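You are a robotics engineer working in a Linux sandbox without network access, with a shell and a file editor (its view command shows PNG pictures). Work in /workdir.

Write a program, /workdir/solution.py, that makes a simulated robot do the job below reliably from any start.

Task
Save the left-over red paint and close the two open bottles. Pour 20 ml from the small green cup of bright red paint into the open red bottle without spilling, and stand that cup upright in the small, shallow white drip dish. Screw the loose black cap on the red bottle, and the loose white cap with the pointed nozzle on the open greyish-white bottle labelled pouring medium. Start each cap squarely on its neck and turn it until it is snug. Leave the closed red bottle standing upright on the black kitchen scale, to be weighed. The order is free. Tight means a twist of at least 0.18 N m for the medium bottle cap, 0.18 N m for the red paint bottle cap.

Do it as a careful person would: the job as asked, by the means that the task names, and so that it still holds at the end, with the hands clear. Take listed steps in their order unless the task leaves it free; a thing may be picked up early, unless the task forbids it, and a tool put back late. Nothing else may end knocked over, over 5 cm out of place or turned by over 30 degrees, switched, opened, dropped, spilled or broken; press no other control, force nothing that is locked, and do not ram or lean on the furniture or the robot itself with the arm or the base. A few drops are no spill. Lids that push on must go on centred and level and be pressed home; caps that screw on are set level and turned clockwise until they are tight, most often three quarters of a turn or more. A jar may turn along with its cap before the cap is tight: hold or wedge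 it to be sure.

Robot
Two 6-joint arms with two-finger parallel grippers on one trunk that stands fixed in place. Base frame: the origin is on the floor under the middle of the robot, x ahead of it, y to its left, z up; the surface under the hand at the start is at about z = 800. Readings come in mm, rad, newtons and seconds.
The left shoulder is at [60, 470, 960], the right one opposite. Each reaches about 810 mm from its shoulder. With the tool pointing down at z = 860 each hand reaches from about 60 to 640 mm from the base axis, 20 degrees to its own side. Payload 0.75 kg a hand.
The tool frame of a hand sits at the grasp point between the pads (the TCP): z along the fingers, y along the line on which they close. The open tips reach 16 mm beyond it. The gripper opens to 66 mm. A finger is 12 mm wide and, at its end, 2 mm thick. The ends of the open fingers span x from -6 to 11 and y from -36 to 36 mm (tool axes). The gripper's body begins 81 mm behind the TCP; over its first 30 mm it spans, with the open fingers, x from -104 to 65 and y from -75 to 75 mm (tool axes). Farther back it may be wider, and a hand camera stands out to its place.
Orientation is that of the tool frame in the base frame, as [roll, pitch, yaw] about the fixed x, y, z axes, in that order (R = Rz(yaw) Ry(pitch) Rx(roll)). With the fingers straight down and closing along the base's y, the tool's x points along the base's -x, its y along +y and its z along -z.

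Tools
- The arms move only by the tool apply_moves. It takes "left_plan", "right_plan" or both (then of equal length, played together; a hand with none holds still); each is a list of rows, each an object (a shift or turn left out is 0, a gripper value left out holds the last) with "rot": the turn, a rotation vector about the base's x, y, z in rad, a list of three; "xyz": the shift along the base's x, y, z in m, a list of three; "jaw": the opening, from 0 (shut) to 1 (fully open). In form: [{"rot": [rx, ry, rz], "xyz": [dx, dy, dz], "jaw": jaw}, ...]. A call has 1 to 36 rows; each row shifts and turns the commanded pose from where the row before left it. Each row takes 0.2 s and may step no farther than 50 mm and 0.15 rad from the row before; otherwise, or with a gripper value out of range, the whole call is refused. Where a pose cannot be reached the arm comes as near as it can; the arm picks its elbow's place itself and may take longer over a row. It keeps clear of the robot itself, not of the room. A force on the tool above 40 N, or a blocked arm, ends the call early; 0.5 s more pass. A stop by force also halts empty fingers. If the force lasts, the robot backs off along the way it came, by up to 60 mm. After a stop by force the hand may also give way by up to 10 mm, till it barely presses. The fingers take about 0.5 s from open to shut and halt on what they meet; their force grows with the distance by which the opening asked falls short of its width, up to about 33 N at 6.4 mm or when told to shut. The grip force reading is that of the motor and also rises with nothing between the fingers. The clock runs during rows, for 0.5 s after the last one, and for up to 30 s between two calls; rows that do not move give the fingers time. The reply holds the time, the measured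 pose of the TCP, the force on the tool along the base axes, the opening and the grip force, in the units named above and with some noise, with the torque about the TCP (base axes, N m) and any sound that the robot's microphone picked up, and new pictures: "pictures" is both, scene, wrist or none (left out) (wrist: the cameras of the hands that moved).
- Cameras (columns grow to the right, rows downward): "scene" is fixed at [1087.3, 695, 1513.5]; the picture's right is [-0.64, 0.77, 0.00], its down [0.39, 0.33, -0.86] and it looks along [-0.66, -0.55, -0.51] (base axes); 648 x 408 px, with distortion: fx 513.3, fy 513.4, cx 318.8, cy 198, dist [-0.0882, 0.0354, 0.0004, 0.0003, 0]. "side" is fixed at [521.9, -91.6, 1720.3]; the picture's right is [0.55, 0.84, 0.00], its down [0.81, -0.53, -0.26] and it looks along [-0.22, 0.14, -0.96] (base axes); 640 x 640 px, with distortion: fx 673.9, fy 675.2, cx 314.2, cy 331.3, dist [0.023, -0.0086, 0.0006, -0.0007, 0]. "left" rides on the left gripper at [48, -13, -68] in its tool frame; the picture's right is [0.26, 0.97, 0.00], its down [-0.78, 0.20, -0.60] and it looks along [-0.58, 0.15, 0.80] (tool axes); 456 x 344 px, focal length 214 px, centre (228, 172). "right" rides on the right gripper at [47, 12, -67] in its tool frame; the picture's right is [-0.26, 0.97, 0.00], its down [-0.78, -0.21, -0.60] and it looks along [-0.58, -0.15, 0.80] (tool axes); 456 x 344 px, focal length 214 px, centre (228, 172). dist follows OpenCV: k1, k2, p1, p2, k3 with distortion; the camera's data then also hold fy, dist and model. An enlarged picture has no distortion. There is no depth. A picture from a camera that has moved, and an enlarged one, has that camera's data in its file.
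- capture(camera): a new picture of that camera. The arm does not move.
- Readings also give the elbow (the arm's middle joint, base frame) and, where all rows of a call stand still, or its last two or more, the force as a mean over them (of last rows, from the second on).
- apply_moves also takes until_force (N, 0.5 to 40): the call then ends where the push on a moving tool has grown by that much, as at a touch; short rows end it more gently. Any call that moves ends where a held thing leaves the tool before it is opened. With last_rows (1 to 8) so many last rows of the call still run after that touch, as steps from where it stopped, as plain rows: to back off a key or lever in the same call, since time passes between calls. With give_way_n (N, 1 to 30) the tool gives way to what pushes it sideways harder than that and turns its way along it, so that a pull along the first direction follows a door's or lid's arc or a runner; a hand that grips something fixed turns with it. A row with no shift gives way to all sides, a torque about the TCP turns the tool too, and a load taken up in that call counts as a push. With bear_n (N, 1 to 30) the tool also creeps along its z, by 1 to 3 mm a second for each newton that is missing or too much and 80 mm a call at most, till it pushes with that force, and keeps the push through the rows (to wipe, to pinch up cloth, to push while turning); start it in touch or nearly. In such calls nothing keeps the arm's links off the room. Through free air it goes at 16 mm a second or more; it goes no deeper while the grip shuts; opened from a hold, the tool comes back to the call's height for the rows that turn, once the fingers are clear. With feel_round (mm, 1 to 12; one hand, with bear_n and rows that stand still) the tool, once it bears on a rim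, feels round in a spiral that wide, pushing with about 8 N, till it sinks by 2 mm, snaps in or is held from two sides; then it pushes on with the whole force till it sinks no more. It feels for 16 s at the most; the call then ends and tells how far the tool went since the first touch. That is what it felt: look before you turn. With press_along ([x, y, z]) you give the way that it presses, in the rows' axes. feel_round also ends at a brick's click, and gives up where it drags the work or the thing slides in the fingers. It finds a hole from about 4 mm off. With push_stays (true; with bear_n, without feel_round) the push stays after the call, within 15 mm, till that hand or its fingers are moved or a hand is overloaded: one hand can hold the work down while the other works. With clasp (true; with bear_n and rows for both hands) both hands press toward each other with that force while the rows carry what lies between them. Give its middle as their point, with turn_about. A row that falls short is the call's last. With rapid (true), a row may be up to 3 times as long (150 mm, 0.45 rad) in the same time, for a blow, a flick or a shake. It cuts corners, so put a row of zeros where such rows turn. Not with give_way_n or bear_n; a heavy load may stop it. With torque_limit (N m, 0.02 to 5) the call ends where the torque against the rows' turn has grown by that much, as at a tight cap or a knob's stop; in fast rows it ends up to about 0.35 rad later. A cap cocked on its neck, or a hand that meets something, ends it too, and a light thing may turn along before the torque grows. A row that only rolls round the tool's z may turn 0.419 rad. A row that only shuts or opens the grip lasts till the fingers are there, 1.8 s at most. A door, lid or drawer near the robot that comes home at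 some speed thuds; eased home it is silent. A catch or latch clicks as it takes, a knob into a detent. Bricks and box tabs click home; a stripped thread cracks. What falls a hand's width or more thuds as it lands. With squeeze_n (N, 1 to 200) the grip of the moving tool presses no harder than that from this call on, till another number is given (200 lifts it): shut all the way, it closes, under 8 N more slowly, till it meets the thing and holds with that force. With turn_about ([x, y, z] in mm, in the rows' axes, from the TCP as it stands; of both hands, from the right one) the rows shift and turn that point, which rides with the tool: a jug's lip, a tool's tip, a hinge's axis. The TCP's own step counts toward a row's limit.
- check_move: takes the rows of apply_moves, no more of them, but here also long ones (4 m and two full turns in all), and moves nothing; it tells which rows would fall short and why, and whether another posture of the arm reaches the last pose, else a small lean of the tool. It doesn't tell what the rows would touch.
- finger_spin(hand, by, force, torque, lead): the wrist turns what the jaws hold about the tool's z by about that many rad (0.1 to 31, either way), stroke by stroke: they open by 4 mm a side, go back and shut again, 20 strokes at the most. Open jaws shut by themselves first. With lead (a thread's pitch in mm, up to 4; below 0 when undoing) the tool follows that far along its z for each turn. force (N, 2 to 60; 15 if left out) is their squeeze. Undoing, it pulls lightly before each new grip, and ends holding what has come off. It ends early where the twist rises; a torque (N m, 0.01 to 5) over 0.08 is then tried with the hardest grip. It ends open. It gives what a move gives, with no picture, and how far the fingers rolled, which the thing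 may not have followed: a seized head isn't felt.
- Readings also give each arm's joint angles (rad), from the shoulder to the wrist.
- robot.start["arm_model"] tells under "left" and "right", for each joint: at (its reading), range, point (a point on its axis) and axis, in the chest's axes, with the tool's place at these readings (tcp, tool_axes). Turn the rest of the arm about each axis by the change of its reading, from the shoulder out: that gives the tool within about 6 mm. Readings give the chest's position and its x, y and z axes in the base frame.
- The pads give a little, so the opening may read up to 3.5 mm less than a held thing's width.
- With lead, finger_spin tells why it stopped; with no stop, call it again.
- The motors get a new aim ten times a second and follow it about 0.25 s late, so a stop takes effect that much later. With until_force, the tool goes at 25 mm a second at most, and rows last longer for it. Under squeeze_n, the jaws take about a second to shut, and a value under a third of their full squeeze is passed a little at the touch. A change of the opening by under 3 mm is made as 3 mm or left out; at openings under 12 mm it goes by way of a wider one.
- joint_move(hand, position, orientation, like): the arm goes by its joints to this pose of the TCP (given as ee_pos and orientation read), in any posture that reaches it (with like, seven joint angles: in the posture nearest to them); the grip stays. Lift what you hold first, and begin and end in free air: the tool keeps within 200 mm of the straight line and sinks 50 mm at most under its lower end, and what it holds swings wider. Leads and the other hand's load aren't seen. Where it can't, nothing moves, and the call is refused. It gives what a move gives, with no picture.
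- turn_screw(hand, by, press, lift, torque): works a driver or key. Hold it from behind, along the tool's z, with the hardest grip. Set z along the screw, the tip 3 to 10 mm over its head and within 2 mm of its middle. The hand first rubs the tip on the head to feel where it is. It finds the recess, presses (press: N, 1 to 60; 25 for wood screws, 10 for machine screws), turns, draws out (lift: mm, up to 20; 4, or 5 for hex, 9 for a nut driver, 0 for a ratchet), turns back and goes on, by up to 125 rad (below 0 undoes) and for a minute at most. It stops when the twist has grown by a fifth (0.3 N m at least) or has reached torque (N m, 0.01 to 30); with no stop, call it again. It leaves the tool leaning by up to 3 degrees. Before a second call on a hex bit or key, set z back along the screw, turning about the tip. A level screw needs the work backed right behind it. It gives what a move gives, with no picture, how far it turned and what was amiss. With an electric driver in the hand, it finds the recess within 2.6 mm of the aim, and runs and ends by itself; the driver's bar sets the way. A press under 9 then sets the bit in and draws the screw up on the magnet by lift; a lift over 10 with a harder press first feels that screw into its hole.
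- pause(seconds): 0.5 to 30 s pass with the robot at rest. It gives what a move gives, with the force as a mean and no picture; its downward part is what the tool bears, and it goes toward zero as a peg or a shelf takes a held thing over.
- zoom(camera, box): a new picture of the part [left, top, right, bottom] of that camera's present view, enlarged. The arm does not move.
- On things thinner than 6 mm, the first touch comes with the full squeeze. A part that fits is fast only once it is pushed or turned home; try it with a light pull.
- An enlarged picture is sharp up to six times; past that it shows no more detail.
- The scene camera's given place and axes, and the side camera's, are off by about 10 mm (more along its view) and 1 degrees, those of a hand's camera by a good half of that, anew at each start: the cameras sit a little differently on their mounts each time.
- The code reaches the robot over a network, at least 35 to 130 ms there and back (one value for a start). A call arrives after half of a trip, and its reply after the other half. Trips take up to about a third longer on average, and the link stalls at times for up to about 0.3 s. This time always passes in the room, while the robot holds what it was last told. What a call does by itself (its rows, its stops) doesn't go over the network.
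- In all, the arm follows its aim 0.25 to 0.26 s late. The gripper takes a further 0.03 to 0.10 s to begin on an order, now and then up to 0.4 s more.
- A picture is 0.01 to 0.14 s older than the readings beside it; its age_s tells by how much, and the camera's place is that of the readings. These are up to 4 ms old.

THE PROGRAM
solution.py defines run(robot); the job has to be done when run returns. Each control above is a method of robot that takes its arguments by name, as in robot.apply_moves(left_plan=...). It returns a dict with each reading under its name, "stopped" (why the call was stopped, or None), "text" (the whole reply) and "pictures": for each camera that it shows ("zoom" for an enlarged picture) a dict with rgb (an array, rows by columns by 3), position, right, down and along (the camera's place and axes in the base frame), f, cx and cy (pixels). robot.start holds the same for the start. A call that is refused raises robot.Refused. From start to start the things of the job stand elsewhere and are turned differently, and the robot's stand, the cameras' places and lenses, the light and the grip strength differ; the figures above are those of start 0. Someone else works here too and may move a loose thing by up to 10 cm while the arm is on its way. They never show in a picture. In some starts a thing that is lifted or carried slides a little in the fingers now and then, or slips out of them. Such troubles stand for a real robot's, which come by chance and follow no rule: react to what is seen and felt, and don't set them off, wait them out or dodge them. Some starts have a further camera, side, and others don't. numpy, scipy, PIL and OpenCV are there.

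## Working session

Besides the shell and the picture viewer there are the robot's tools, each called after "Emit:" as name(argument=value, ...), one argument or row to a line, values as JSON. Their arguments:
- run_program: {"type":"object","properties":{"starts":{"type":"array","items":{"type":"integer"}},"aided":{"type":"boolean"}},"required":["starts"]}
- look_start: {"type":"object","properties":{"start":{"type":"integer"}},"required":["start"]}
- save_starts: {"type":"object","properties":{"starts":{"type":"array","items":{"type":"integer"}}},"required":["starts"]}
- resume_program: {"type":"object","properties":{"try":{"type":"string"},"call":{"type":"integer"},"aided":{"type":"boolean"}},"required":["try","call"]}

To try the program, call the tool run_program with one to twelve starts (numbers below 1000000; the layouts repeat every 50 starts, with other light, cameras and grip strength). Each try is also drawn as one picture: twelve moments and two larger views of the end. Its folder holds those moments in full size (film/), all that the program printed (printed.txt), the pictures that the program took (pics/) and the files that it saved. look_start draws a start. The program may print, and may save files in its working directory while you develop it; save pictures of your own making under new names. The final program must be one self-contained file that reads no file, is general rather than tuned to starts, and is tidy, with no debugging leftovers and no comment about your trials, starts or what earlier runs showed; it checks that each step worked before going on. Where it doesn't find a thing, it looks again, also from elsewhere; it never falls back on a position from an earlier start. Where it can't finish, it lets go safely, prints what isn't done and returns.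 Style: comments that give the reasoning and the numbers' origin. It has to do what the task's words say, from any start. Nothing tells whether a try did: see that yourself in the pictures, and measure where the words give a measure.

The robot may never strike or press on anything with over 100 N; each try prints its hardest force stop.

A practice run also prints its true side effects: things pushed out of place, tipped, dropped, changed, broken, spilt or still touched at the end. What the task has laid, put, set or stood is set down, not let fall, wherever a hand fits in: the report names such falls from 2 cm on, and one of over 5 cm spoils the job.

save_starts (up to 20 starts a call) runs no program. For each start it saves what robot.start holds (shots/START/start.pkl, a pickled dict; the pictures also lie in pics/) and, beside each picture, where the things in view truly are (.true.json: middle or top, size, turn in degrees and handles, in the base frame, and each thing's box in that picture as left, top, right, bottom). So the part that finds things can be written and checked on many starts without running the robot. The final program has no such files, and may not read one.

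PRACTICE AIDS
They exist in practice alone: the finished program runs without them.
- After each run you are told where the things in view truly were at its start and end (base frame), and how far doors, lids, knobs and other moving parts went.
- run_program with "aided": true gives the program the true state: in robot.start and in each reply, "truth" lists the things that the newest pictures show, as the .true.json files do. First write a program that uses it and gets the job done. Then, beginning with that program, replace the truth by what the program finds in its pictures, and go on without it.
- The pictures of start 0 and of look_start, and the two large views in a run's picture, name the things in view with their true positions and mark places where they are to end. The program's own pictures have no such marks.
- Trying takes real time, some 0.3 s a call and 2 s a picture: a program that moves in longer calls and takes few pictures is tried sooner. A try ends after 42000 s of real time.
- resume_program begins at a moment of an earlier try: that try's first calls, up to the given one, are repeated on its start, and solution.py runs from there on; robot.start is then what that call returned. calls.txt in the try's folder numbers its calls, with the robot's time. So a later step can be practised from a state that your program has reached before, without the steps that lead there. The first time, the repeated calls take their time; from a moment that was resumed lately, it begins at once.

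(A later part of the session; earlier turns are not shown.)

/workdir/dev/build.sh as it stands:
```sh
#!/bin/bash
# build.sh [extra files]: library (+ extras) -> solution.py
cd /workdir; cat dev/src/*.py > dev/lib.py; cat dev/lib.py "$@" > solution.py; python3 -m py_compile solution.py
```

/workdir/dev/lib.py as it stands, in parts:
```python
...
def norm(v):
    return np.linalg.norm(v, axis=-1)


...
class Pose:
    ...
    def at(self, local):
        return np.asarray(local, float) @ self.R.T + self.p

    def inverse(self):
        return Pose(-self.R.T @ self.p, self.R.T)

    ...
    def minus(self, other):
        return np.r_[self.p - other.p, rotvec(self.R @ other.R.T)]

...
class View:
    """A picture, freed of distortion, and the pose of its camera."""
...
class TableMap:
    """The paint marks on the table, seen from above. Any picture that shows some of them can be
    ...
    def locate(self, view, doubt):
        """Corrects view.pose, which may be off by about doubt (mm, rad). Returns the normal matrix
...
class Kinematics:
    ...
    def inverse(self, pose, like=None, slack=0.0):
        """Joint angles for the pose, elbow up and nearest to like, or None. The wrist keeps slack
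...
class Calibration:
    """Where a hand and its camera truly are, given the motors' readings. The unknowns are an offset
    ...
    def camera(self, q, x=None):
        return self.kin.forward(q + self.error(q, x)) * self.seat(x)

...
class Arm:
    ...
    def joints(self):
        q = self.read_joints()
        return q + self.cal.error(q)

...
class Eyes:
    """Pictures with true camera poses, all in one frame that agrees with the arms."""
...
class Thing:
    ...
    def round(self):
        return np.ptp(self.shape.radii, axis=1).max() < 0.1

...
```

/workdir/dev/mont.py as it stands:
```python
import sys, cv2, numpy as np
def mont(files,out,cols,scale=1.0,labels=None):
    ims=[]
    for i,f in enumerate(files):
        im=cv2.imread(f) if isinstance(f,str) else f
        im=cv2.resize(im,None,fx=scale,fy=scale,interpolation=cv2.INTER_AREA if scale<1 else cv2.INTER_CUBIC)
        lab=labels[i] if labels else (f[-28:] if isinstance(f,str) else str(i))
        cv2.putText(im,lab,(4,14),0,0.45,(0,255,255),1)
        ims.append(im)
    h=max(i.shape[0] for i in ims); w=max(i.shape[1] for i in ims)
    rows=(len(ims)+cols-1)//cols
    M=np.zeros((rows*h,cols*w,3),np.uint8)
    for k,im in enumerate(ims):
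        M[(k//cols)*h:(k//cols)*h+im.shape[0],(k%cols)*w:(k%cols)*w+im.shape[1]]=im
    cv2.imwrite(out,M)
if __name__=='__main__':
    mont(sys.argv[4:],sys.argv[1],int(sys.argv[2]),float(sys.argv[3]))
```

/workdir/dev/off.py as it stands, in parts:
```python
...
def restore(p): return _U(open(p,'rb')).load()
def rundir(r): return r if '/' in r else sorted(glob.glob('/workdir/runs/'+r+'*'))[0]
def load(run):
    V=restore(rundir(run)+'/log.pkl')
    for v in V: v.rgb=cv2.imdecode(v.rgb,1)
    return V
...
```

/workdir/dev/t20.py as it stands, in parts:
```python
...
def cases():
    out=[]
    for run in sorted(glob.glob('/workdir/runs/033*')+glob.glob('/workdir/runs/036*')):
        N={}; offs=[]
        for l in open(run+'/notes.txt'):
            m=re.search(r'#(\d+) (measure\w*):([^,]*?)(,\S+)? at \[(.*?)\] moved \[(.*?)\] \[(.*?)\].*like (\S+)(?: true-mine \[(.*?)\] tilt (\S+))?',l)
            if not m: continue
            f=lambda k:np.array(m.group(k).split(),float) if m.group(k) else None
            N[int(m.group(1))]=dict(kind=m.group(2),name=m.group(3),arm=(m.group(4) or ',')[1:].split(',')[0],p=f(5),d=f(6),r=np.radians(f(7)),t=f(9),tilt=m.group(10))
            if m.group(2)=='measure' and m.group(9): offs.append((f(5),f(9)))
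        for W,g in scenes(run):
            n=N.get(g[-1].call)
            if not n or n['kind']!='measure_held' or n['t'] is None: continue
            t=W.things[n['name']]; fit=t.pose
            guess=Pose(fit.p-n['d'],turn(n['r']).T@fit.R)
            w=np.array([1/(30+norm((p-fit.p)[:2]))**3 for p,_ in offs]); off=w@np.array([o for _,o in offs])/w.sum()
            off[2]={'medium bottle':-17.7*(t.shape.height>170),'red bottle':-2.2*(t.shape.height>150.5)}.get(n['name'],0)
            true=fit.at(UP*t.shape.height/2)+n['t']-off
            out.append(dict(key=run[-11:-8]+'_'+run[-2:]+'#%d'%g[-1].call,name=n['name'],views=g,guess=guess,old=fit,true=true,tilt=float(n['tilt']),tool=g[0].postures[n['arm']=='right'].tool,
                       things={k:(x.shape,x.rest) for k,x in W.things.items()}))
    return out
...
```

View /workdir/dev/m1.png

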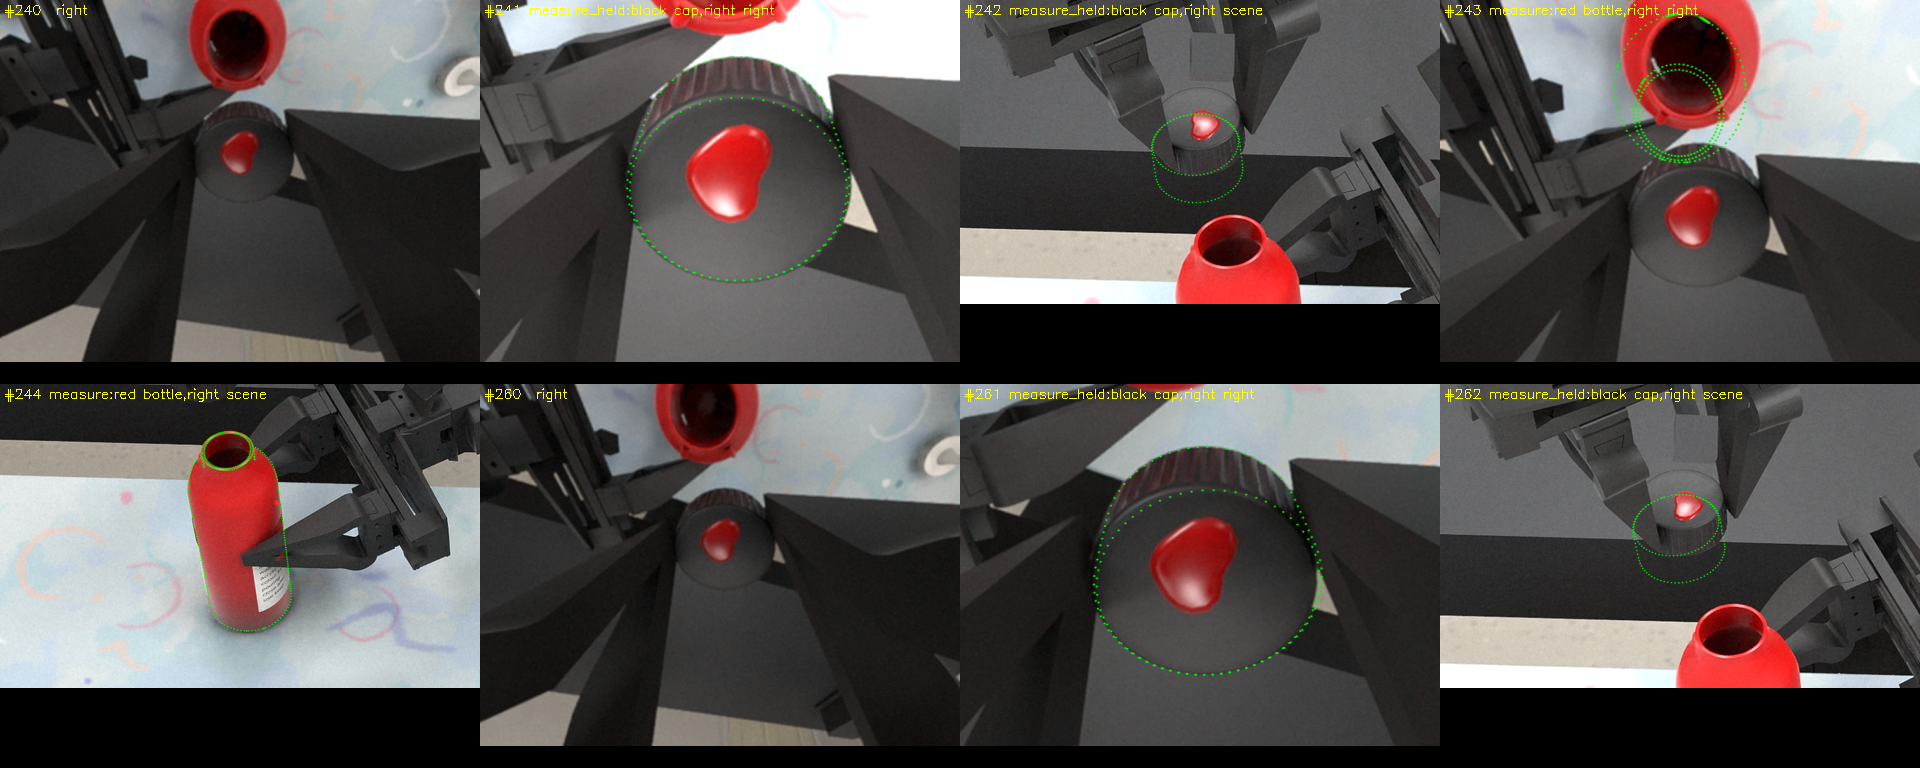

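```bash
cd /workdir/dev; cat lib.py | head -20; cat > t22.py <<'E'
from off import *
run=sys.argv[1]
job,k,calls=restore(rundir(run)+'/state_3.pkl')
V=load(run)
for n,arm in job.arms.items():
    c=arm.cal
    print(n,len(c.sightings),'x deg',np.degrees(c.x[:10]).round(2),'seat',c.x[10:13].round(1),np.degrees(c.x[13:]).round(2))
    loc=c.local.copy(); c.local=np.zeros(6)
    for q,pose,w in c.sightings:
        e=c.camera(q).minus(pose); print('   ',q.round(2),e[:3].round(1),np.degrees(e[3:]).round(2),'sd',np.sqrt(np.diag(np.linalg.inv(w.T@w)))[:3].round(1))
for v in V:
    if v.name in job.arms and v.box is None and v.call>24:
        arm=job.arms[v.name]; used=v.pose; sup=getattr(v,'support',None)
        model=arm.cal.camera(v.joints); v.pose=model
        f=job.eyes.table.locate(v,(12,0.05))
        d=v.pose.minus(model); u=used.minus(model)
        print(v.call,v.name,v.joints.round(2),'sup',sup,'used-model',u[:3].round(1),np.degrees(u[3:]).round(1),'| wide',bool(f),getattr(v,'support',None),d[:3].round(1),np.degrees(d[3:]).round(1))
E
python3 t22.py 037_start77
```

```text
from collections import namedtuple
from functools import partial
from itertools import count, product

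import cv2
import numpy as np
from scipy.ndimage import maximum_filter, maximum_filter1d
from scipy.optimize import least_squares
from scipy.sparse.csgraph import dijkstra
from scipy.spatial.transform import Rotation

TABLE_Z = 800.0
OPEN = 66.0  # the fingers' widest opening (mm)
UP = np.array([0.0, 0.0, 1.0])


class Trouble(Exception):
    """A step did not work; the text says how that showed."""


left 2 x deg [-0.1  -0.    0.63  0.09  1.95 -6.8  -0.    0.16  0.   -0.02] seat [-6.7 -1.9 -1.1] [-0.09  0.13  0.14]
    [ 0.9   0.49  0.85 -0.    1.81 -1.31] [-0. -0.  0.] [ 0.   -0.01 -0.03] sd [0.7 0.6 0.6]
    [ 0.62  0.43  1.02 -0.    1.1   2.5 ] [ 0.  -0.1  0. ] [0.   0.01 0.05] sd [0.6 0.6 0.5]
right 2 x deg [-0.84 -0.    0.95  3.23  0.84  0.49 -0.24  0.36 -0.   -0.13] seat [-5.9  0.7  1.4] [-0.1   0.05  0.  ]
    [ 0.91  0.49  0.84  0.    1.81 -1.3 ] [-0.1  0.1 -0.1] [-0.02 -0.03  0.01] sd [0.7 0.7 0.6]
    [ 0.91  0.14  1.52 -0.01  0.59  2.71] [0.  0.  0.2] [-0.02  0.02 -0.01] sd [0.6 0.6 0.5]
27 left [ 1.1   0.63  0.9  -0.    1.26  0.12] sup 159 used-model [ 1.6 -0.3  1.6] [-0.3  0.1 -0.2] | wide True 153 [ 2.2 -0.7  2.4] [-0.2  0.2 -0.2]
45 left [ 0.56 -0.01  1.96  0.06  0.86 -0.11] sup 58 used-model [ 4.2 -0.1 -0.5] [ 0.1 -0.2 -0.2] | wide True 54 [5.3 0.1 0.3] [ 0.1  0.  -0.3]
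65 left [0.93 0.89 0.73 0.15 1.75 0.67] sup 144 used-model [-0.1  2.1  0.6] [ 0.4  0.1 -0.2] | wide True 146 [-0.4  2.7  0.3] [ 0.2  0.1 -0.2]
89 left [0.22 0.04 1.76 0.3  1.28 1.66] sup 64 used-model [-0.5  1.1 -2. ] [ 0.5  0.1 -0.5] | wide True 61 [-0.7  1.9 -1.9] [ 0.4  0.1 -0.5]
93 right [ 1.28  0.3   1.3  -0.05  0.9  -0.01] sup 72 used-model [ 4.9  1.7 -1. ] [ 0.3 -0.5 -0.1] | wide True 89 [6.2 3.2 1.1] [-0.  -0.3 -0.1]
162 left [0.74 0.85 0.91 0.26 1.17 2.19] sup 37 used-model [-2.5 -1.7 -1.2] [ 0.2  0.1 -0.3] | wide True 38 [-2.3 -2.3 -1.6] [ 0.4  0.2 -0.3]
184 left [ 0.58 -0.12  1.92 -0.    1.    0.12] sup 140 used-model [4.1 0.8 0.2] [ 0.2 -0.2 -0.1] | wide True 133 [5.6 2.  1. ] [ 0.   0.1 -0.2]
196 left [ 1.09  0.5   1.29 -0.04  1.02  0.29] sup 49 used-model [ 1.7 -0.5  1.3] [-0.3 -0.1 -0.2] | wide True 47 [ 2.4 -0.9  1.8] [-0.2  0.1 -0.2]
217 left [ 1.07  0.5   2.34 -0.01 -1.22  0.13] sup None used-model [ 2.6 -0.8  1. ] [-0.2 -0.5  0.3] | wide False None [0. 0. 0.] [0. 0. 0.]
228 right [ 0.87  0.43  1.63 -0.05  1.05 -0.  ] sup 111 used-model [ 6.  -2.2 -1.5] [-0.1  0.1 -0.2] | wide True 100 [ 6.8 -2.4 -1.2] [-0.1  0.3 -0.1]
240 right [ 1.1   0.54  0.99 -0.06  1.59 -2.67] sup None used-model [ 7.1 -1.7 -1.9] [-0.1  0.1 -0.2] | wide True 31 [-5.8 -5.8  2.4] [ 0.6 -0.  -0.2]
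260 right [ 1.1   0.5   1.06 -0.06  1.55 -2.67] sup None used-model [ 7.  -1.6 -1.8] [-0.1  0.1 -0.2] | wide True 38 [-4.1 -5.4  2.1] [ 0.6  0.3 -0.3]
266 right [ 1.08  0.37  1.83 -0.06  0.87  0.91] sup 50 used-model [ 4.5 -3.6 -1.9] [-0.4  0.1 -0.3] | wide True 50 [ 5.1 -5.2 -1.5] [-0.   0.3 -0.1]
296 right [ 1.27  0.47  1.57 -0.05  1.06 -1.39] sup None used-model [ 5.7 -3.1 -1.9] [-0.4 -0.  -0.4] | wide False None [0. 0. 0.] [0. 0. 0.]
302 right [ 1.07  0.36  1.74 -0.05  0.99  0.7 ] sup 111 used-model [ 5.1 -3.6 -0.7] [-0.2  0.2 -0.2] | wide True 114 [ 5.3 -4.3 -0.7] [-0.1  0.3 -0.1]
317 right [ 0.94  0.37  1.81 -0.06  0.93  0.58] sup 64 used-model [ 5.1 -3.9 -1.3] [-0.3  0.2 -0.2] | wide True 65 [ 5.7 -4.8 -1. ] [ 0.   0.4 -0.1]
338 left [ 1.07  0.5   2.33 -0.02 -1.2   0.13] sup None used-model [ 2.6 -0.8  1. ] [-0.2 -0.5  0.3] | wide False None [0. 0. 0.] [0. 0. 0.]
350 right [ 0.94  0.33  1.79 -0.05  0.98  0.35] sup 114 used-model [ 5.7 -3.1 -1.3] [-0.1  0.2 -0.2] | wide True 112 [ 6.2 -3.5 -0.8] [-0.1  0.4 -0.1]
367 right [ 1.1   0.51  1.04 -0.06  1.56 -2.67] sup None used-model [ 7.5 -3.  -2.1] [-0.2  0.2 -0.2] | wide True 33 [-4.9 -5.8  2.6] [ 0.7  0.1 -0.2]
385 right [ 1.11  0.47  1.11 -0.06  1.53 -2.66] sup None used-model [ 7.4 -2.9 -2. ] [-0.2  0.2 -0.2] | wide True 32 [-4.3 -5.   1.7] [ 0.5  0.2 -0.3]
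404 right [ 1.1   0.46  1.11 -0.05  1.53 -2.67] sup None used-model [ 7.4 -2.9 -2. ] [-0.2  0.2 -0.2] | wide True 32 [-3.1 -4.5  1.8] [ 0.4  0.5 -0.3]
410 right [ 1.02  0.38  1.8  -0.09  0.93  0.46] sup 66 used-model [ 5.1 -3.1 -1.5] [-0.3  0.  -0.2] | wide True 66 [ 6.  -4.1 -1.2] [ 0.1  0.3 -0.1]
436 right [ 1.08  0.58  0.95 -0.05  1.57 -0.  ] sup 155 used-model [ 5.2 -2.1 -0.7] [-0.1  0.  -0.1] | wide True 149 [ 5.8 -2.  -0.2] [-0.1  0.2 -0.1]
457 right [ 0.93  0.68  0.95 -0.05  1.49 -0.14] sup 84 used-model [ 5.5 -2.3 -1.5] [-0.1  0.  -0.1] | wide True 75 [ 6.6 -2.4 -0.8] [-0.   0.3 -0.1]
480 left [ 1.01  0.59  2.09 -0.02 -1.06  0.13] sup None used-model [ 2.7 -0.5  1.2] [-0.1 -0.4  0.3] | wide False None [0. 0. 0.] [0. 0. 0.]
486 left [ 1.01  0.59  2.08 -0.   -1.06  0.13] sup None used-model [ 2.7 -0.5  1.2] [-0.1 -0.4  0.3] | wide False None [0. 0. 0.] [0. 0. 0.]
498 right [ 1.    0.34  1.79 -0.06  0.97  2.44] sup 92 used-model [-1.9 -6.2 -1.8] [-0.2  0.5 -0.3] | wide True 95 [-2.7 -6.7 -1.5] [-0.   0.2 -0.2]
515 right [ 0.95  0.57  0.95 -0.06  1.59 -2.68] sup 29 used-model [-2.5 -0.6 -1.1] [-0.4  0.6 -0. ] | wide True 30 [ 0.9 -1.8 -1.4] [-0.2  1.3 -0.2]
535 right [ 0.94  0.52  1.03 -0.06  1.56 -2.69] sup 26 used-model [-2.6 -0.8 -0.7] [-0.4  0.6 -0. ] | wide True 25 [ 0.6 -3.5 -0.7] [ 0.1  1.2 -0.2]
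540 right [ 0.82  0.33  1.95  0.41  0.64 -1.25] sup None used-model [-3.2 -0.9 -0. ] [-0.2  0.7  0. ] | wide True 33 [ 3.3  5.5 -0.3] [0.3 0.  0.1]
566 right [ 1.05  0.26  1.95 -0.06  0.59 -0.02] sup None used-model [-2.6 -1.7 -0.2] [-0.5  0.5 -0.1] | wide True 67 [ 6.1  1.6 -0.4] [-0.2 -0.2 -0.3]
570 right [ 0.84  0.28  1.93  0.28  0.72 -1.05] sup 65 used-model [ 2.3  3.5 -0.3] [ 0.3 -0.2 -0. ] | wide True 59 [ 4.   4.4 -0. ] [0.1 0.2 0.2]
587 right [ 0.97  0.19  2.14 -0.07  0.49  0.01] sup 38 used-model [ 5.6  0.4 -1.3] [-0.  -0.3 -0.3] | wide True 37 [ 6.6  0.3 -0.8] [-0.   0.1 -0.2]
608 left [ 1.02  0.6   2.07  0.   -1.05  0.12] sup None used-model [ 2.7 -0.5  1.2] [-0.1 -0.4  0.3] | wide False None [0. 0. 0.] [0. 0. 0.]
621 right [ 0.98  0.29  1.87 -0.05  0.96 -2.45] sup None used-model [ 6.  -0.4 -1.3] [-0.  -0.3 -0.3] | wide True 41 [-5.1 -0.2 -1. ] [-0.  -0.3 -0.2]
634 right [ 0.95  0.5   1.05 -0.05  1.56 -2.67] sup None used-model [ 6.8 -1.8 -1.8] [-0.1 -0.3 -0.5] | wide False 23 [0. 0. 0.] [0. 0. 0.]
640 right [ 0.91  0.33  1.88 -0.13  0.77  0.68] sup 51 used-model [ 5.8 -4.  -1.2] [-0.4  0.  -0.3] | wide True 49 [ 6.5 -4.6 -0.1] [-0.1  0.4 -0.1]
647 right [0.79 0.33 1.92 0.18 0.77 1.75] sup 24 used-model [ 5.5 -4.2 -1.4] [-0.2  0.  -0.2] | wide True 29 [-1.5 -5.9 -2.4] [0.1 0.2 0.1]
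678 right [ 0.93  0.29  1.44 -0.05  1.07  0.  ] sup 130 used-model [ 5.8 -0.6  0.4] [-0.1 -0.2 -0.2] | wide True 118 [ 6.9 -0.4  1.2] [-0.1  0.  -0.2]
682 right [ 0.93  0.28  1.45 -0.05  1.08  0.  ] sup 137 used-model [ 5.6 -0.7  0.3] [-0.1 -0.2 -0.2] | wide True 132 [ 6.5 -0.6  1. ] [-0.1 -0.  -0.2]
700 right [ 0.96  0.49  1.29 -0.07  1.02  0.03] sup 59 used-model [ 6.4 -1.7 -0.7] [ 0.3 -0.3 -0.2] | wide True 62 [ 8.3 -1.2  0.2] [ 0.1  0.2 -0.1]
718 left [ 1.    0.55  2.16 -0.01 -1.09  0.13] sup None used-model [ 2.7 -0.5  1.1] [-0.1 -0.5  0.3] | wide False None [0. 0. 0.] [0. 0. 0.]
723 left [ 0.99  0.56  2.16 -0.01 -1.1   0.13] sup None used-model [ 2.7 -0.5  1.1] [-0.1 -0.5  0.3] | wide False None [0. 0. 0.] [0. 0. 0.]
735 right [ 0.91  0.35  1.78 -0.06  0.99  0.7 ] sup 123 used-model [ 5.1 -5.1 -0.6] [-0.2  0.3 -0.2] | wide True 122 [ 5.4 -5.6 -0.4] [-0.   0.4 -0.1]
753 right [ 0.98  0.64  0.82 -0.05  1.65 -2.67] sup None used-model [ 7.4 -5.8 -1.2] [-0.2  0.3 -0.1] | wide True 28 [ 1.7 -3.7  1. ] [ 0.2  1.5 -0.1]
```

```bash
cd /workdir; ls runs | tr '\n' ' '; ls runs/036_start72; ls runs/036_start72/pics | head -40; head -40 runs/036_start72/calls.txt | cut -c1-160; cat dev/t10.py; for r in 037_start78 037_start79 037_start80 036_start72 036_start74; do python3 dev/t22.py $r | grep -E "^(left|right) "; done; df -h /workdir /tmp
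```

```text
005_start21 006_start21 007_start21 008_start21 008_start3 009_start3 009_start9 010_start3 011_start3 012_start3 013_start3 014_start3 015_start3 016_start3 017_start3 018_start3 019_start3 020_start3 021_start3 022_start3 023_start0 023_start12 023_start21 023_start34 023_start45 023_start7 024_start0 025_start0 025_start1 025_start2 026_start0 027_start0 028_start0 028_start7 029_start60 029_start61 029_start62 029_start63 029_start64 029_start65 030_start64 031_start0 032_start0 032_start64 033_start66 033_start67 033_start68 033_start69 033_start70 033_start71 033_start72 033_start73 034_start70 035_start70 036_start66 036_start70 036_start72 036_start74 036_start75 036_start76 037_start77 037_start78 037_start79 037_start80 calls.txt
film
film.png
log.pkl
moves.pkl
notes.txt
pics
printed.txt
solution.py
state_1.pkl
state_2.pkl
state_3.pkl
state_4.pkl
state_5.pkl
state_6.pkl
state_7.pkl
000_left.json
000_left.png
000_right.json
000_right.png
000_scene.json
000_scene.png
000_side.json
000_side.png
003_zoom.json
003_zoom.png
004_zoom.json
004_zoom.png
005_zoom.json
005_zoom.png
006_zoom.json
006_zoom.png
009_left.json
009_left.png
011_left.json
011_left.png
014_left.json
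014_left.png
016_left.json
016_left.png
020_right.json
020_right.png
023_right.json
023_right.png
026_right.json
026_right.png
028_right.json
028_right.png
031_scene.json
031_scene.png
032_zoom.json
032_zoom.png
033_zoom.json
033_zoom.png
034_zoom.json
034_zoom.png
1 2.0 s joint_move
2 4.0 s joint_move
3 4.1 s zoom
4 4.2 s zoom
5 4.4 s zoom
6 4.5 s zoom
7 8.0 s apply_moves
8 8.1 s capture
9 12.8 s apply_moves
10 13.0 s capture
11 21.4 s apply_moves
12 21.5 s capture
13 24.9 s apply_moves
14 25.1 s capture
15 31.4 s apply_moves
16 34.2 s apply_moves
17 34.3 s capture
18 39.1 s apply_moves
19 39.2 s capture
20 47.4 s apply_moves
21 47.5 s capture
22 50.9 s apply_moves
23 51.0 s capture
24 57.5 s apply_moves
25 65.8 s capture
26 68.4 s zoom
27 68.5 s zoom
28 68.6 s zoom
29 68.7 s zoom
30 100.2 s apply_moves
31 104.8 s apply_moves
32 104.9 s capture
33 105.5 s capture
34 105.6 s capture
35 106.0 s zoom
36 106.2 s zoom
37 106.3 s zoom
38 108.7 s apply_moves
39 109.9 s apply_moves
40 111.1 s apply_moves
from off import *
import itertools,os,collections
def groups(V):
    out=[]
    for v in V:
        if out and out[-1][-1].tag==v.tag and out[-1][-1].call==v.call-1 and v.name not in [w.name for w in out[-1]]: out[-1].append(v)
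        else: out.append([v])
    return out
def name_of(sh):
    r,h=sh.radius,sh.height
    return 'scale' if r>100 else 'dish' if h<12 else 'black cap' if h<17 else 'white cap' if h<50 else 'cup' if h<60 else 'medium bottle' if r>29 else 'red bottle'
def scenes(run):
    W=World(None)
    for g in groups(load(run)):
        if not g[0].fits: continue
        if g[0].tag.startswith('refresh'):
            for t in W.things.values(): t.rest=None
        for sh,p in g[0].fits:
            t=W.things[name_of(sh)]; t.shape,t.rest=sh,p
        yield W,g
if __name__=='__main__':
    S=collections.defaultdict(list); rng=np.random.default_rng(0)
    for run in sorted(glob.glob('/workdir/runs/033*')+glob.glob('/workdir/runs/029*')):
        if not os.path.exists(run+'/log.pkl'): continue
        for W,g in scenes(run):
            kind=g[0].tag.split(':')[0]; key=(run[-2:],g[0].call)
            if kind in('measure','measure_held'):
                t=W.things[name_of(g[0].fits[0][0])]
                S[t.name,kind].append((*W.likeness(t,t.pose,g),*key))
                if kind=='measure':
                    S[t.name,'measure noside'].append((*W.likeness(t,t.pose,[v for v in g if v.name!='side']),*key))
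            elif kind=='refresh':
                for t in W.others():
                    if t.pose.p[2]>819: continue
                    l=W.likeness(t,t.pose,g)
                    if l[1]>.5: S[t.name,'refresh'].append((*l,*key))
                    if t.name in('medium bottle','white cap','dish'):
                        a=rng.uniform(0,7); p=Pose(W.on_surface(t.pose.p+heading(a)*rng.uniform(20,100)),t.pose.R)
                        if W.room_for(t,p):
                            l=W.likeness(t,p,g)
                            if l[1]>.5: S[t.name,'null'].append((*l,*key)); S[t.name,'null fit'].append((*W.likeness(t,W.fit(t,p,g,3),g),*key))
    pickle.dump(dict(S),open('/tmp/S.pkl','wb'))
    for k in sorted(S):
        a=sorted(S[k],reverse='null' in k[1]); print(k,len(a),np.percentile([x[0] for x in a],[5,50,95]),['%.2f/%.1f %s#%d'%x for x in a[:4]])
left 4 x deg [ 0.33  0.95 -0.79  0.57 -0.86  0.5  -0.1  -0.18  0.   -0.3 ] seat [ 5.5  3.2 -3.5] [ 0.24 -0.02 -0.02]
right 4 x deg [ 1.86  0.74 -1.24 -6.4   0.01  1.1   0.05 -0.11  0.01 -0.23] seat [ 3.5 -3.8 -2.9] [0.13 0.67 0.03]
left 4 x deg [-0.96  0.01 -0.27  2.27  1.61  0.05  0.02  0.18  0.   -0.12] seat [-1.3 -1.6  2.8] [0.06 0.21 0.  ]
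right 4 x deg [ 1.68 -0.04  0.39 -4.14 -0.66  2.42 -0.1   0.15 -0.    0.29] seat [2.6 1.1 2. ] [0.02 0.   0.05]
left 4 x deg [ 0.   -0.17  0.42  2.65 -1.9   0.66  0.03 -0.16  0.   -0.13] seat [ 8.3  3.2 -1.2] [-0.1  -0.12 -0.03]
right 4 x deg [-0.33 -0.14  0.2  -1.05  1.45  0.57  0.05  0.12 -0.    0.  ] seat [  5.3   5.4 -10.2] [-0.17  0.21  0.  ]
left 4 x deg [ 0.58  0.34 -0.37 -3.16  1.15  2.67 -0.   -0.03  0.   -0.03] seat [ 1.2 -1.2  7.2] [ 0.07 -0.29 -0.05]
right 4 x deg [ 0.64  0.33 -0.2  -0.5  -0.31  2.57 -0.02 -0.16 -0.    0.  ] seat [-1.2 -0.7  1.8] [0.02 0.21 0.05]
left 4 x deg [ 0.08 -0.28  0.56 -0.69 -0.72  2.81  0.05 -0.24 -0.   -0.05] seat [ 6.9 -2.2 -0.8] [ 0.76  0.07 -0.05]
right 4 x deg [-0.59 -0.08 -0.02  1.98 -0.55 -2.96  0.09 -0.16  0.    0.1 ] seat [-4.   0.8 -0.8] [ 0.92 -0.22 -0.06]
Filesystem      Size  Used Avail Use% Mounted on
/dev/vda        252G  9.6G   72G  12% /
/dev/vda        252G  9.6G   72G  12% /
```

```bash
cd /workdir/dev; cat build.sh; cat ../runs/036_start72/pics/003_zoom.json; cat > replay.py <<'E'
"""Replays a run's survey offline, with or without the side camera."""
from off import *
import os
from PIL import Image
def given(run,name):
    j=json.load(open(rundir(run)+f'/pics/000_{name}.json')); j['rgb']=np.array(Image.open(rundir(run)+f'/pics/000_{name}.png').convert('RGB')); return View(j)
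def replay(run,side=True,survey=None):
    job,k,calls=restore(rundir(run)+'/state_1.pkl'); V=load(run); eyes=job.eyes
    first=[v for v in V if v.call<=calls]; old=dict(eyes.fixed)
    if not side: eyes.fixed.pop('side',None)
    for n in eyes.fixed: eyes.fixed[n]=given(run,n).pose
    queue={n:[v for v in first if v.name==n and v.box is None] for n in ('left','right','scene','side')}
    def take(name,box=None):
        v=queue[name].pop(0); v.__dict__.pop('support',None)
        v.pose=eyes.fixed[name] if name in eyes.fixed else eyes.arms[name].cal.camera(v.joints); return v
    def quarters(name):
        vs=[v for v in first if v.name==name and v.box is not None][:4]
        for v in vs: v.pose=eyes.fixed[name]
        return vs
    eyes.take,eyes.quarters=take,quarters
    for arm in job.arms.values():
        arm.reset=arm.swing=lambda *a:None; arm.cal=Calibration(arm.kin,arm.cal.mount)
    (survey or Eyes.survey)(eyes)
    return job,[v for v in V if v.call>calls],old,first
RUNS=[os.path.basename(r) for r in sorted(glob.glob('/workdir/runs/0[23]*')) if os.path.exists(r+'/state_1.pkl') and os.path.exists(r+'/log.pkl') and r[-11:-8]>='029']
def frame(run):
    import re
    a=[[float(x) for x in m.split()] for m in re.findall(r'#\d\d search:\w.*true-mine \[(.*?)\]',open(rundir(run)+'/notes.txt').read())]
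    return np.median(a,0) if a else np.zeros(3)*np.nan
if __name__=='__main__':
    print(RUNS)
    for run in RUNS:
        for side in (1,0):
            if side and run.startswith('037'): continue
            try: job,V,old,first=replay(run,side)
            except Exception as e: print(run,side,'ERR',repr(e)); continue
            p=np.array([400,0,800.]); off=frame(run)+p-(job.eyes.fixed['scene']*old['scene'].inverse()).at(p)
            print(run,side,[[getattr(v,'support',0) for v in first if v.name==n][:4] for n in job.arms],[len(a.cal.sightings) for a in job.arms.values()],off.round(1),flush=True)
E
time python3 replay.py
```

```text
< truncated: earlier output is in /tmp/bash_jobs.1000/099f5e04a07b/stdout >
 recognise the table")
029_start65 1 [[np.int64(276), np.int64(222), np.int64(253), np.int64(392)], [np.int64(359), np.int64(229), np.int64(319), np.int64(347)]] [4, 4] [ 4.1 -0.5  0.8]
029_start65 0 ERR Trouble("the right hand's camera doesn't recognise the table")
033_start66 1 [[np.int64(211), np.int64(245), np.int64(260), np.int64(347)], [np.int64(264), np.int64(263), np.int64(346), np.int64(282)]] [4, 4] [0.2 2.9 0.3]
033_start66 0 [[np.int64(167), np.int64(141), np.int64(234), np.int64(242)], [np.int64(199), np.int64(187), np.int64(262), np.int64(235)]] [4, 4] [ 2.3 -3.5 -3.2]
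033_start67 1 [[np.int64(198), np.int64(231), np.int64(350), np.int64(331)], [np.int64(310), np.int64(201), np.int64(324), np.int64(278)]] [4, 4] [11.7 -5.6  0.8]
033_start67 0 [[np.int64(271), np.int64(238), np.int64(304), np.int64(314)], [np.int64(337), np.int64(220), np.int64(341), np.int64(285)]] [4, 4] [11.4 -5.1 -0.1]
033_start68 1 [[np.int64(249), np.int64(217), np.int64(324), np.int64(404)], [np.int64(313), np.int64(217), np.int64(301), np.int64(344)]] [4, 4] [-1.8 -1.1  0.5]
033_start68 0 [[np.int64(241), np.int64(194), np.int64(275), np.int64(357)], [np.int64(286), np.int64(207), np.int64(300), np.int64(336)]] [4, 4] [-0.3 -0.4  0.4]
033_start69 1 [[np.int64(271), np.int64(247), np.int64(327), np.int64(373)], [np.int64(311), np.int64(222), np.int64(290), np.int64(340)]] [4, 4] [ 7.3 -1.8  0.1]
033_start69 0 [[np.int64(238), np.int64(187), np.int64(272), np.int64(272)], [np.int64(234), np.int64(184), np.int64(196), np.int64(235)]] [4, 4] [ 6.4 -3.6  1.5]
033_start70 1 [[np.int64(253), np.int64(186), np.int64(249), np.int64(432)], [np.int64(374), np.int64(257), np.int64(369), np.int64(345)]] [4, 4] [2.1 1.2 0.2]
033_start70 0 [[np.int64(122), np.int64(142), np.int64(236), np.int64(164)], [np.int64(336), np.int64(187), np.int64(119), np.int64(309)]] [2, 3] [8.  4.9 2.9]
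033_start71 1 [[np.int64(247), np.int64(206), np.int64(270), np.int64(309)], [np.int64(213), np.int64(198), np.int64(274), np.int64(287)]] [4, 4] [ 3.5 -5.  -0.3]
033_start71 0 [[np.int64(168), np.int64(179), np.int64(228), np.int64(280)], [np.int64(278), np.int64(180), np.int64(220), np.int64(248)]] [4, 4] [ 3.7 -3.7  0.3]
033_start72 1 [[np.int64(212), np.int64(248), np.int64(270), np.int64(346)], [np.int64(285), np.int64(197), np.int64(277), np.int64(331)]] [4, 4] [ 0.2 -3.3 -0.1]
033_start72 0 ERR Trouble("the right hand's camera doesn't recognise the table")
033_start73 1 [[np.int64(225), np.int64(255), np.int64(307), np.int64(342)], [np.int64(279), np.int64(201), np.int64(266), np.int64(303)]] [4, 4] [-1.1  3.8 -0. ]
033_start73 0 [[np.int64(202), np.int64(222), np.int64(283), np.int64(336)], [np.int64(325), np.int64(202), np.int64(278), np.int64(291)]] [4, 4] [-0.8  2.9 -0.6]
036_start66 1 [[np.int64(212), np.int64(247), np.int64(282), np.int64(343)], [np.int64(297), np.int64(264), np.int64(339), np.int64(291)]] [4, 4] [ 1.   2.5 -0.1]
036_start66 0 [[np.int64(165), np.int64(133), np.int64(224), np.int64(258)], [np.int64(230), np.int64(193), np.int64(255), np.int64(266)]] [4, 4] [ 3.4 -0.5 -2.2]
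036_start70 1 [[np.int64(262), np.int64(197), np.int64(262), np.int64(439)], [np.int64(374), np.int64(256), np.int64(361), np.int64(347)]] [4, 4] [1.8 1.4 0.1]
036_start70 0 [[np.int64(249), np.int64(167), np.int64(250), np.int64(167)], [np.int64(374), np.int64(196), np.int64(107), np.int64(326)]] [3, 3] [4.8 3.9 1.1]
036_start72 1 [[np.int64(206), np.int64(246), np.int64(263), np.int64(350)], [np.int64(278), np.int64(211), np.int64(278), np.int64(323)]] [4, 4] [ 0.8 -3.4 -0.3]
036_start72 0 ERR Trouble("the right hand's camera doesn't recognise the table")
036_start74 1 [[np.int64(293), np.int64(247), np.int64(296), np.int64(358)], [np.int64(315), np.int64(198), np.int64(292), np.int64(372)]] [4, 4] [-2.3 -2.2 -0. ]
036_start74 0 [[np.int64(213), np.int64(186), np.int64(252), np.int64(284)], [np.int64(285), np.int64(169), np.int64(237), np.int64(100)]] [4, 3] [-2.1 -1.  -0.8]
Still running in the background as job /tmp/bash_jobs.1000/099f5e04a07b (pid 15601).
```

```bash
sed 's/np.int64(\([0-9]*\))/\1/g' /tmp/bash_jobs.1000/099f5e04a07b/stdout | cut -c1-150 | grep -E "^0(29|37|36_start7[56])"; cat /tmp/bash_jobs.1000/099f5e04a07b/stderr; cat /workdir/dev/build.sh
```

```text
029_start60 1 [[270, 209, 301, 368], [295, 171, 300, 308]] [4, 4] [2.3 0.1 0. ]
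029_start60 0 [[246, 199, 266, 379], [144, 170, 303, 327]] [4, 3] [ 1.7  0.8 -1.5]
029_start61 1 [[295, 230, 290, 320], [288, 243, 358, 334]] [4, 4] [2.  1.4 0.4]
029_start61 0 [[224, 212, 305, 322], [293, 240, 312, 323]] [4, 4] [2.2 1.1 0.1]
029_start63 1 [[260, 234, 250, 453], [364, 257, 291, 302]] [4, 4] [1.2 5.9 0.2]
029_start63 0 [[238, 163, 212, 331], [248, 148, 265, 231]] [4, 4] [ 0.6  7.  -0.9]
029_start64 1 [[258, 184, 292, 330], [328, 240, 268, 317]] [4, 4] [-5.  10.5  0.5]
029_start64 0 ERR Trouble("the right hand's camera doesn't recognise the table")
029_start65 1 [[276, 222, 253, 392], [359, 229, 319, 347]] [4, 4] [ 4.1 -0.5  0.8]
029_start65 0 ERR Trouble("the right hand's camera doesn't recognise the table")
036_start75 1 [[253, 211, 306, 331], [314, 204, 350, 342]] [4, 4] [-1.4 -3.1  0.5]
036_start75 0 [[193, 173, 287, 307], [374, 182, 329, 307]] [4, 4] [-1.2 -3.5  1.2]
036_start76 1 [[249, 221, 269, 377], [275, 198, 314, 311]] [4, 4] [ 6.2 -0.3 -0.1]
036_start76 0 [[185, 170, 274, 145], [132, 144, 89, 225]] [3, 2] [5.8 3.4 2.4]
037_start77 0 [[112, 176, 261, 297], [115, 147, 247, 118]] [3, 2] [11.1  0.4  6. ]
037_start78 0 [[195, 135, 205, 257], [53, 210, 206, 110]] [4, 2] [0.2 5.4 0.5]
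037_start79 0 [[226, 228, 220, 420], [292, 196, 269, 235]] [4, 4] [3.2 2.4 0.2]
037_start80 0 [[152, 206, 242, 355], [322, 194, 306, 299]] [4, 4] [ 0.7  5.5 -0.5]

real	11m56.492s
user	11m57.239s
sys	0m10.969s
#!/bin/bash
# build.sh [extra files]: library (+ extras) -> solution.py
cd /workdir; cat dev/src/*.py > dev/lib.py; cat dev/lib.py "$@" > solution.py; python3 -m py_compile solution.py
```

```bash
cd /workdir/dev; cat > t23.py <<'E'
from replay import *
ims=[]
for run in sys.argv[1:]:
    job,k,calls=restore(rundir(run)+'/state_1.pkl'); V=[v for v in load(run) if v.call<=calls]
    sc=[v for v in V if v.name=='scene' and v.box is not None][:4]
    T=TableMap(sc); m=T.layers[2][0]
    a=np.clip(128+m*110,0,255).astype(np.uint8)
    hand=[v for v in V if v.name=='right'][:4]
    H=TableMap(hand); b=np.clip(128+H.layers[2][0]*110,0,255).astype(np.uint8)
    s=cv2.resize(bgr(given(run,'scene')),(620,360))
    ims.append(np.hstack([s,a,b]))
cv2.imwrite('m1.png',np.vstack(ims))
E
python3 t23.py 036_start72 029_start65 037_start77
```

```text
(no output)
```

View /workdir/dev/m1.png

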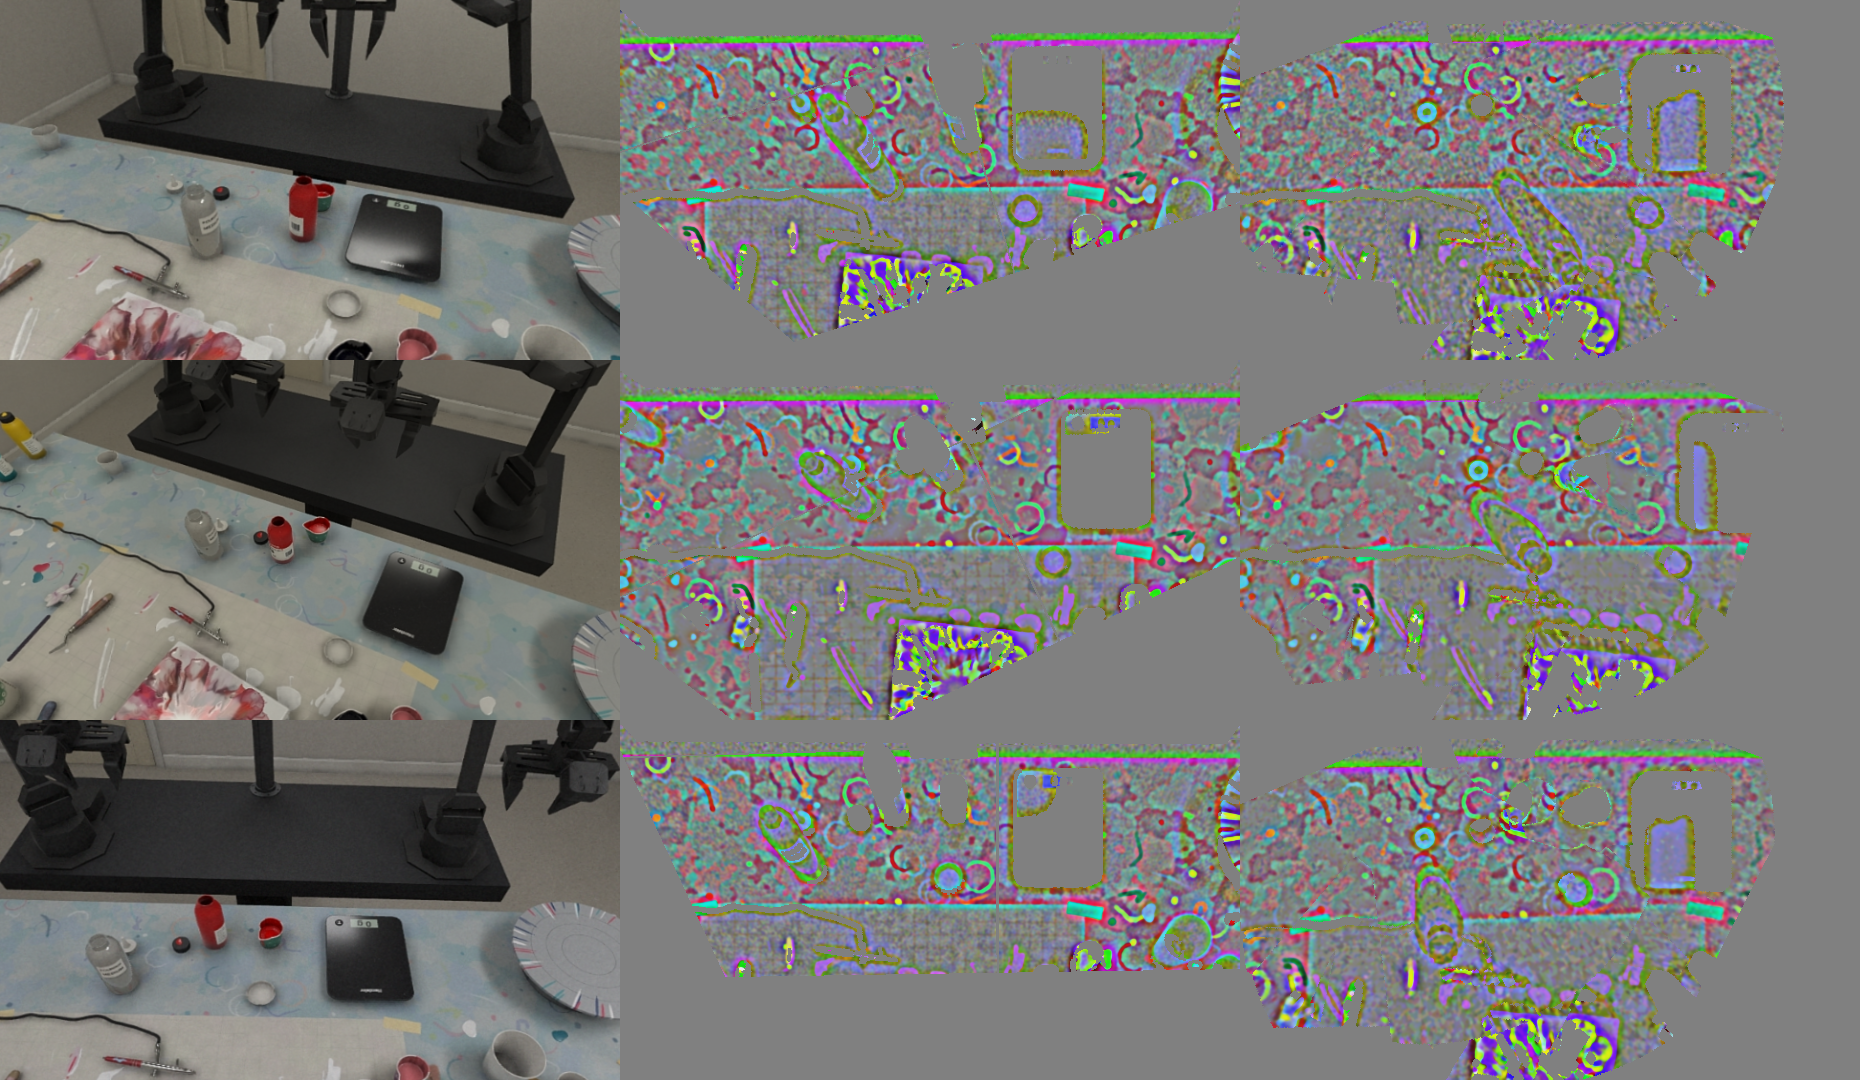

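```bash
cd /workdir/dev; cat > t24.py <<'E'
from replay import *
_m=TableMap.match
def m(self,view,step,half,reach):
    t=time.time(); r=_m(self,view,step,half,reach); d=norm(r[1]-r[0]) if len(r[0]) else np.zeros(1)
    print('   [%d %d] n %d <2: %d <4: %d med %.1f %.1fs'%(step,reach,len(r[0]),(d<2).sum(),(d<4).sum(),np.median(d),time.time()-t),end=''); return r
TableMap.match=m
_l=TableMap.locate
def l(self,view,doubt):
    t=time.time(); r=_l(self,view,doubt); print(' ->',view.name,bool(r),getattr(view,'support',None),'%.1fs'%(time.time()-t)); return r
TableMap.locate=l
for run in sys.argv[1:]:
    print(run)
    try: replay(run,False)
    except Trouble as e: print(e)
E
python3 t24.py 036_start72 029_start65 | cut -c1-200
```

```text
036_start72
   [2 56] n 235 <2: 0 <4: 1 med 30.8 0.4s   [2 14] n 245 <2: 120 <4: 193 med 2.0 0.2s   [1 4] n 316 <2: 189 <4: 312 med 1.7 0.4s -> left False 85 1.0s
   [2 56] n 206 <2: 0 <4: 0 med 30.2 0.4s   [2 14] n 208 <2: 111 <4: 168 med 1.9 0.2s   [1 4] n 285 <2: 197 <4: 283 med 1.3 0.4s -> left True 88 1.0s
   [2 56] n 256 <2: 0 <4: 0 med 18.5 0.4s   [2 14] n 232 <2: 154 <4: 208 med 1.5 0.2s   [1 4] n 356 <2: 283 <4: 354 med 1.1 0.4s -> left True 110 1.1s
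   [2 56] n 392 <2: 2 <4: 5 med 17.8 0.6s   [2 14] n 344 <2: 160 <4: 250 med 2.3 0.3s   [1 4] n 432 <2: 275 <4: 427 med 1.6 0.6s -> left False 108 1.6s
   [2 56] n 340 <2: 0 <4: 0 med 31.3 0.6s   [2 14] n 321 <2: 134 <4: 217 med 2.7 0.3s   [1 4] n 392 <2: 212 <4: 389 med 1.9 0.6s -> right False 97 1.5s
   [2 56] n 173 <2: 0 <4: 0 med 25.6 0.3s   [2 14] n 171 <2: 115 <4: 142 med 1.3 0.2s   [1 4] n 229 <2: 186 <4: 226 med 0.9 0.3s -> right True 101 0.7s
   [2 56] n 352 <2: 11 <4: 32 med 13.3 0.5s   [2 14] n 318 <2: 148 <4: 274 med 2.1 0.3s   [1 4] n 393 <2: 214 <4: 386 med 1.9 0.5s -> right False 83 1.4s
   [2 56] n 366 <2: 8 <4: 42 med 11.8 0.6s   [2 14] n 307 <2: 136 <4: 201 med 2.6 0.3s   [1 4] n 313 <2: 220 <4: 310 med 1.3 0.5s -> right False 85 1.4s
the right hand's camera doesn't recognise the table
029_start65
   [2 56] n 271 <2: 0 <4: 0 med 44.1 0.4s   [2 14] n 311 <2: 173 <4: 254 med 1.7 0.2s   [1 4] n 446 <2: 320 <4: 442 med 1.2 0.5s -> left True 135 1.2s
   [2 56] n 219 <2: 0 <4: 0 med 42.0 0.3s   [2 14] n 244 <2: 139 <4: 207 med 1.7 0.2s   [1 4] n 359 <2: 259 <4: 358 med 1.2 0.4s -> left True 127 0.9s
   [2 56] n 266 <2: 0 <4: 0 med 44.8 0.4s   [2 14] n 283 <2: 205 <4: 264 med 1.4 0.2s   [1 4] n 457 <2: 371 <4: 455 med 0.9 0.5s -> left True 163 1.1s
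   [2 56] n 441 <2: 0 <4: 0 med 44.9 0.7s   [2 14] n 452 <2: 188 <4: 325 med 2.5 0.4s   [1 4] n 570 <2: 354 <4: 559 med 1.5 0.7s -> left False 146 1.8s
   [2 56] n 385 <2: 0 <4: 0 med 39.8 0.6s   [2 14] n 380 <2: 127 <4: 286 med 2.7 0.3s   [1 4] n 488 <2: 289 <4: 471 med 1.6 0.6s -> right False 117 1.5s
   [2 56] n 198 <2: 0 <4: 0 med 17.6 0.3s   [2 14] n 223 <2: 124 <4: 190 med 1.8 0.2s   [1 4] n 345 <2: 257 <4: 343 med 1.1 0.4s -> right True 112 0.8s
   [2 56] n 400 <2: 0 <4: 0 med 42.0 0.6s   [2 14] n 416 <2: 229 <4: 338 med 1.9 0.3s   [1 4] n 552 <2: 374 <4: 545 med 1.5 0.6s -> right False 119 1.5s
   [2 56] n 395 <2: 0 <4: 0 med 46.0 0.7s   [2 14] n 415 <2: 193 <4: 300 med 2.2 0.3s   [1 4] n 511 <2: 345 <4: 502 med 1.5 0.7s -> right False 77 1.7s
the right hand's camera doesn't recognise the table
```

```bash
cd /workdir/dev; cat ed.py; rm -rf src_037; cp -r src src_037; grep -n "locate\|refit\|sightings\|\.support" src/*.py mock*.py
```

```text
def edit(p,*pairs):
    p='/workdir/dev/'+p; s=open(p).read()
    for a,b in pairs:
        assert s.count(a)==1,(p,a,s.count(a))
        s=s.replace(a,b)
    open(p,'w').write(s)
def between(p,a,b,new):
    p='/workdir/dev/'+p; s=open(p).read(); i=s.index(a); j=s.index(b,i) if b else len(s)
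    open(p,'w').write(s[:i]+new+s[j:])
src/20_table.py:93:    def locate(self, view, doubt):
src/20_table.py:114:        view.support = (norm(left) < 2).sum()
src/20_table.py:115:        if view.support < max(25, 0.3 * len(seen)):
src/30_arm.py:143:        self.sightings = []  # (joint readings, located camera pose, weight matrix)
src/30_arm.py:164:        self.sightings.append((q, pose, np.linalg.cholesky(np.linalg.inv(spread)).T))
src/30_arm.py:168:        for k, (q, pose, weight) in enumerate(self.sightings):
src/30_arm.py:173:    def refit(self):
src/30_arm.py:178:        """Makes the model agree with one located picture, for the moves near by."""
src/40_link.py:74:        fit = self.table.locate(view, (2, 0.01))
src/40_link.py:96:                fit = self.table.locate(view, (12, 0.05))
src/40_link.py:117:            arm.cal.sightings = []
src/40_link.py:120:                fit = self.table.locate(view, (2, 0.01))
src/40_link.py:124:            arm.cal.refit()
src/40_link.py:127:            if self.table.locate(view, (12, 0.02)):
```

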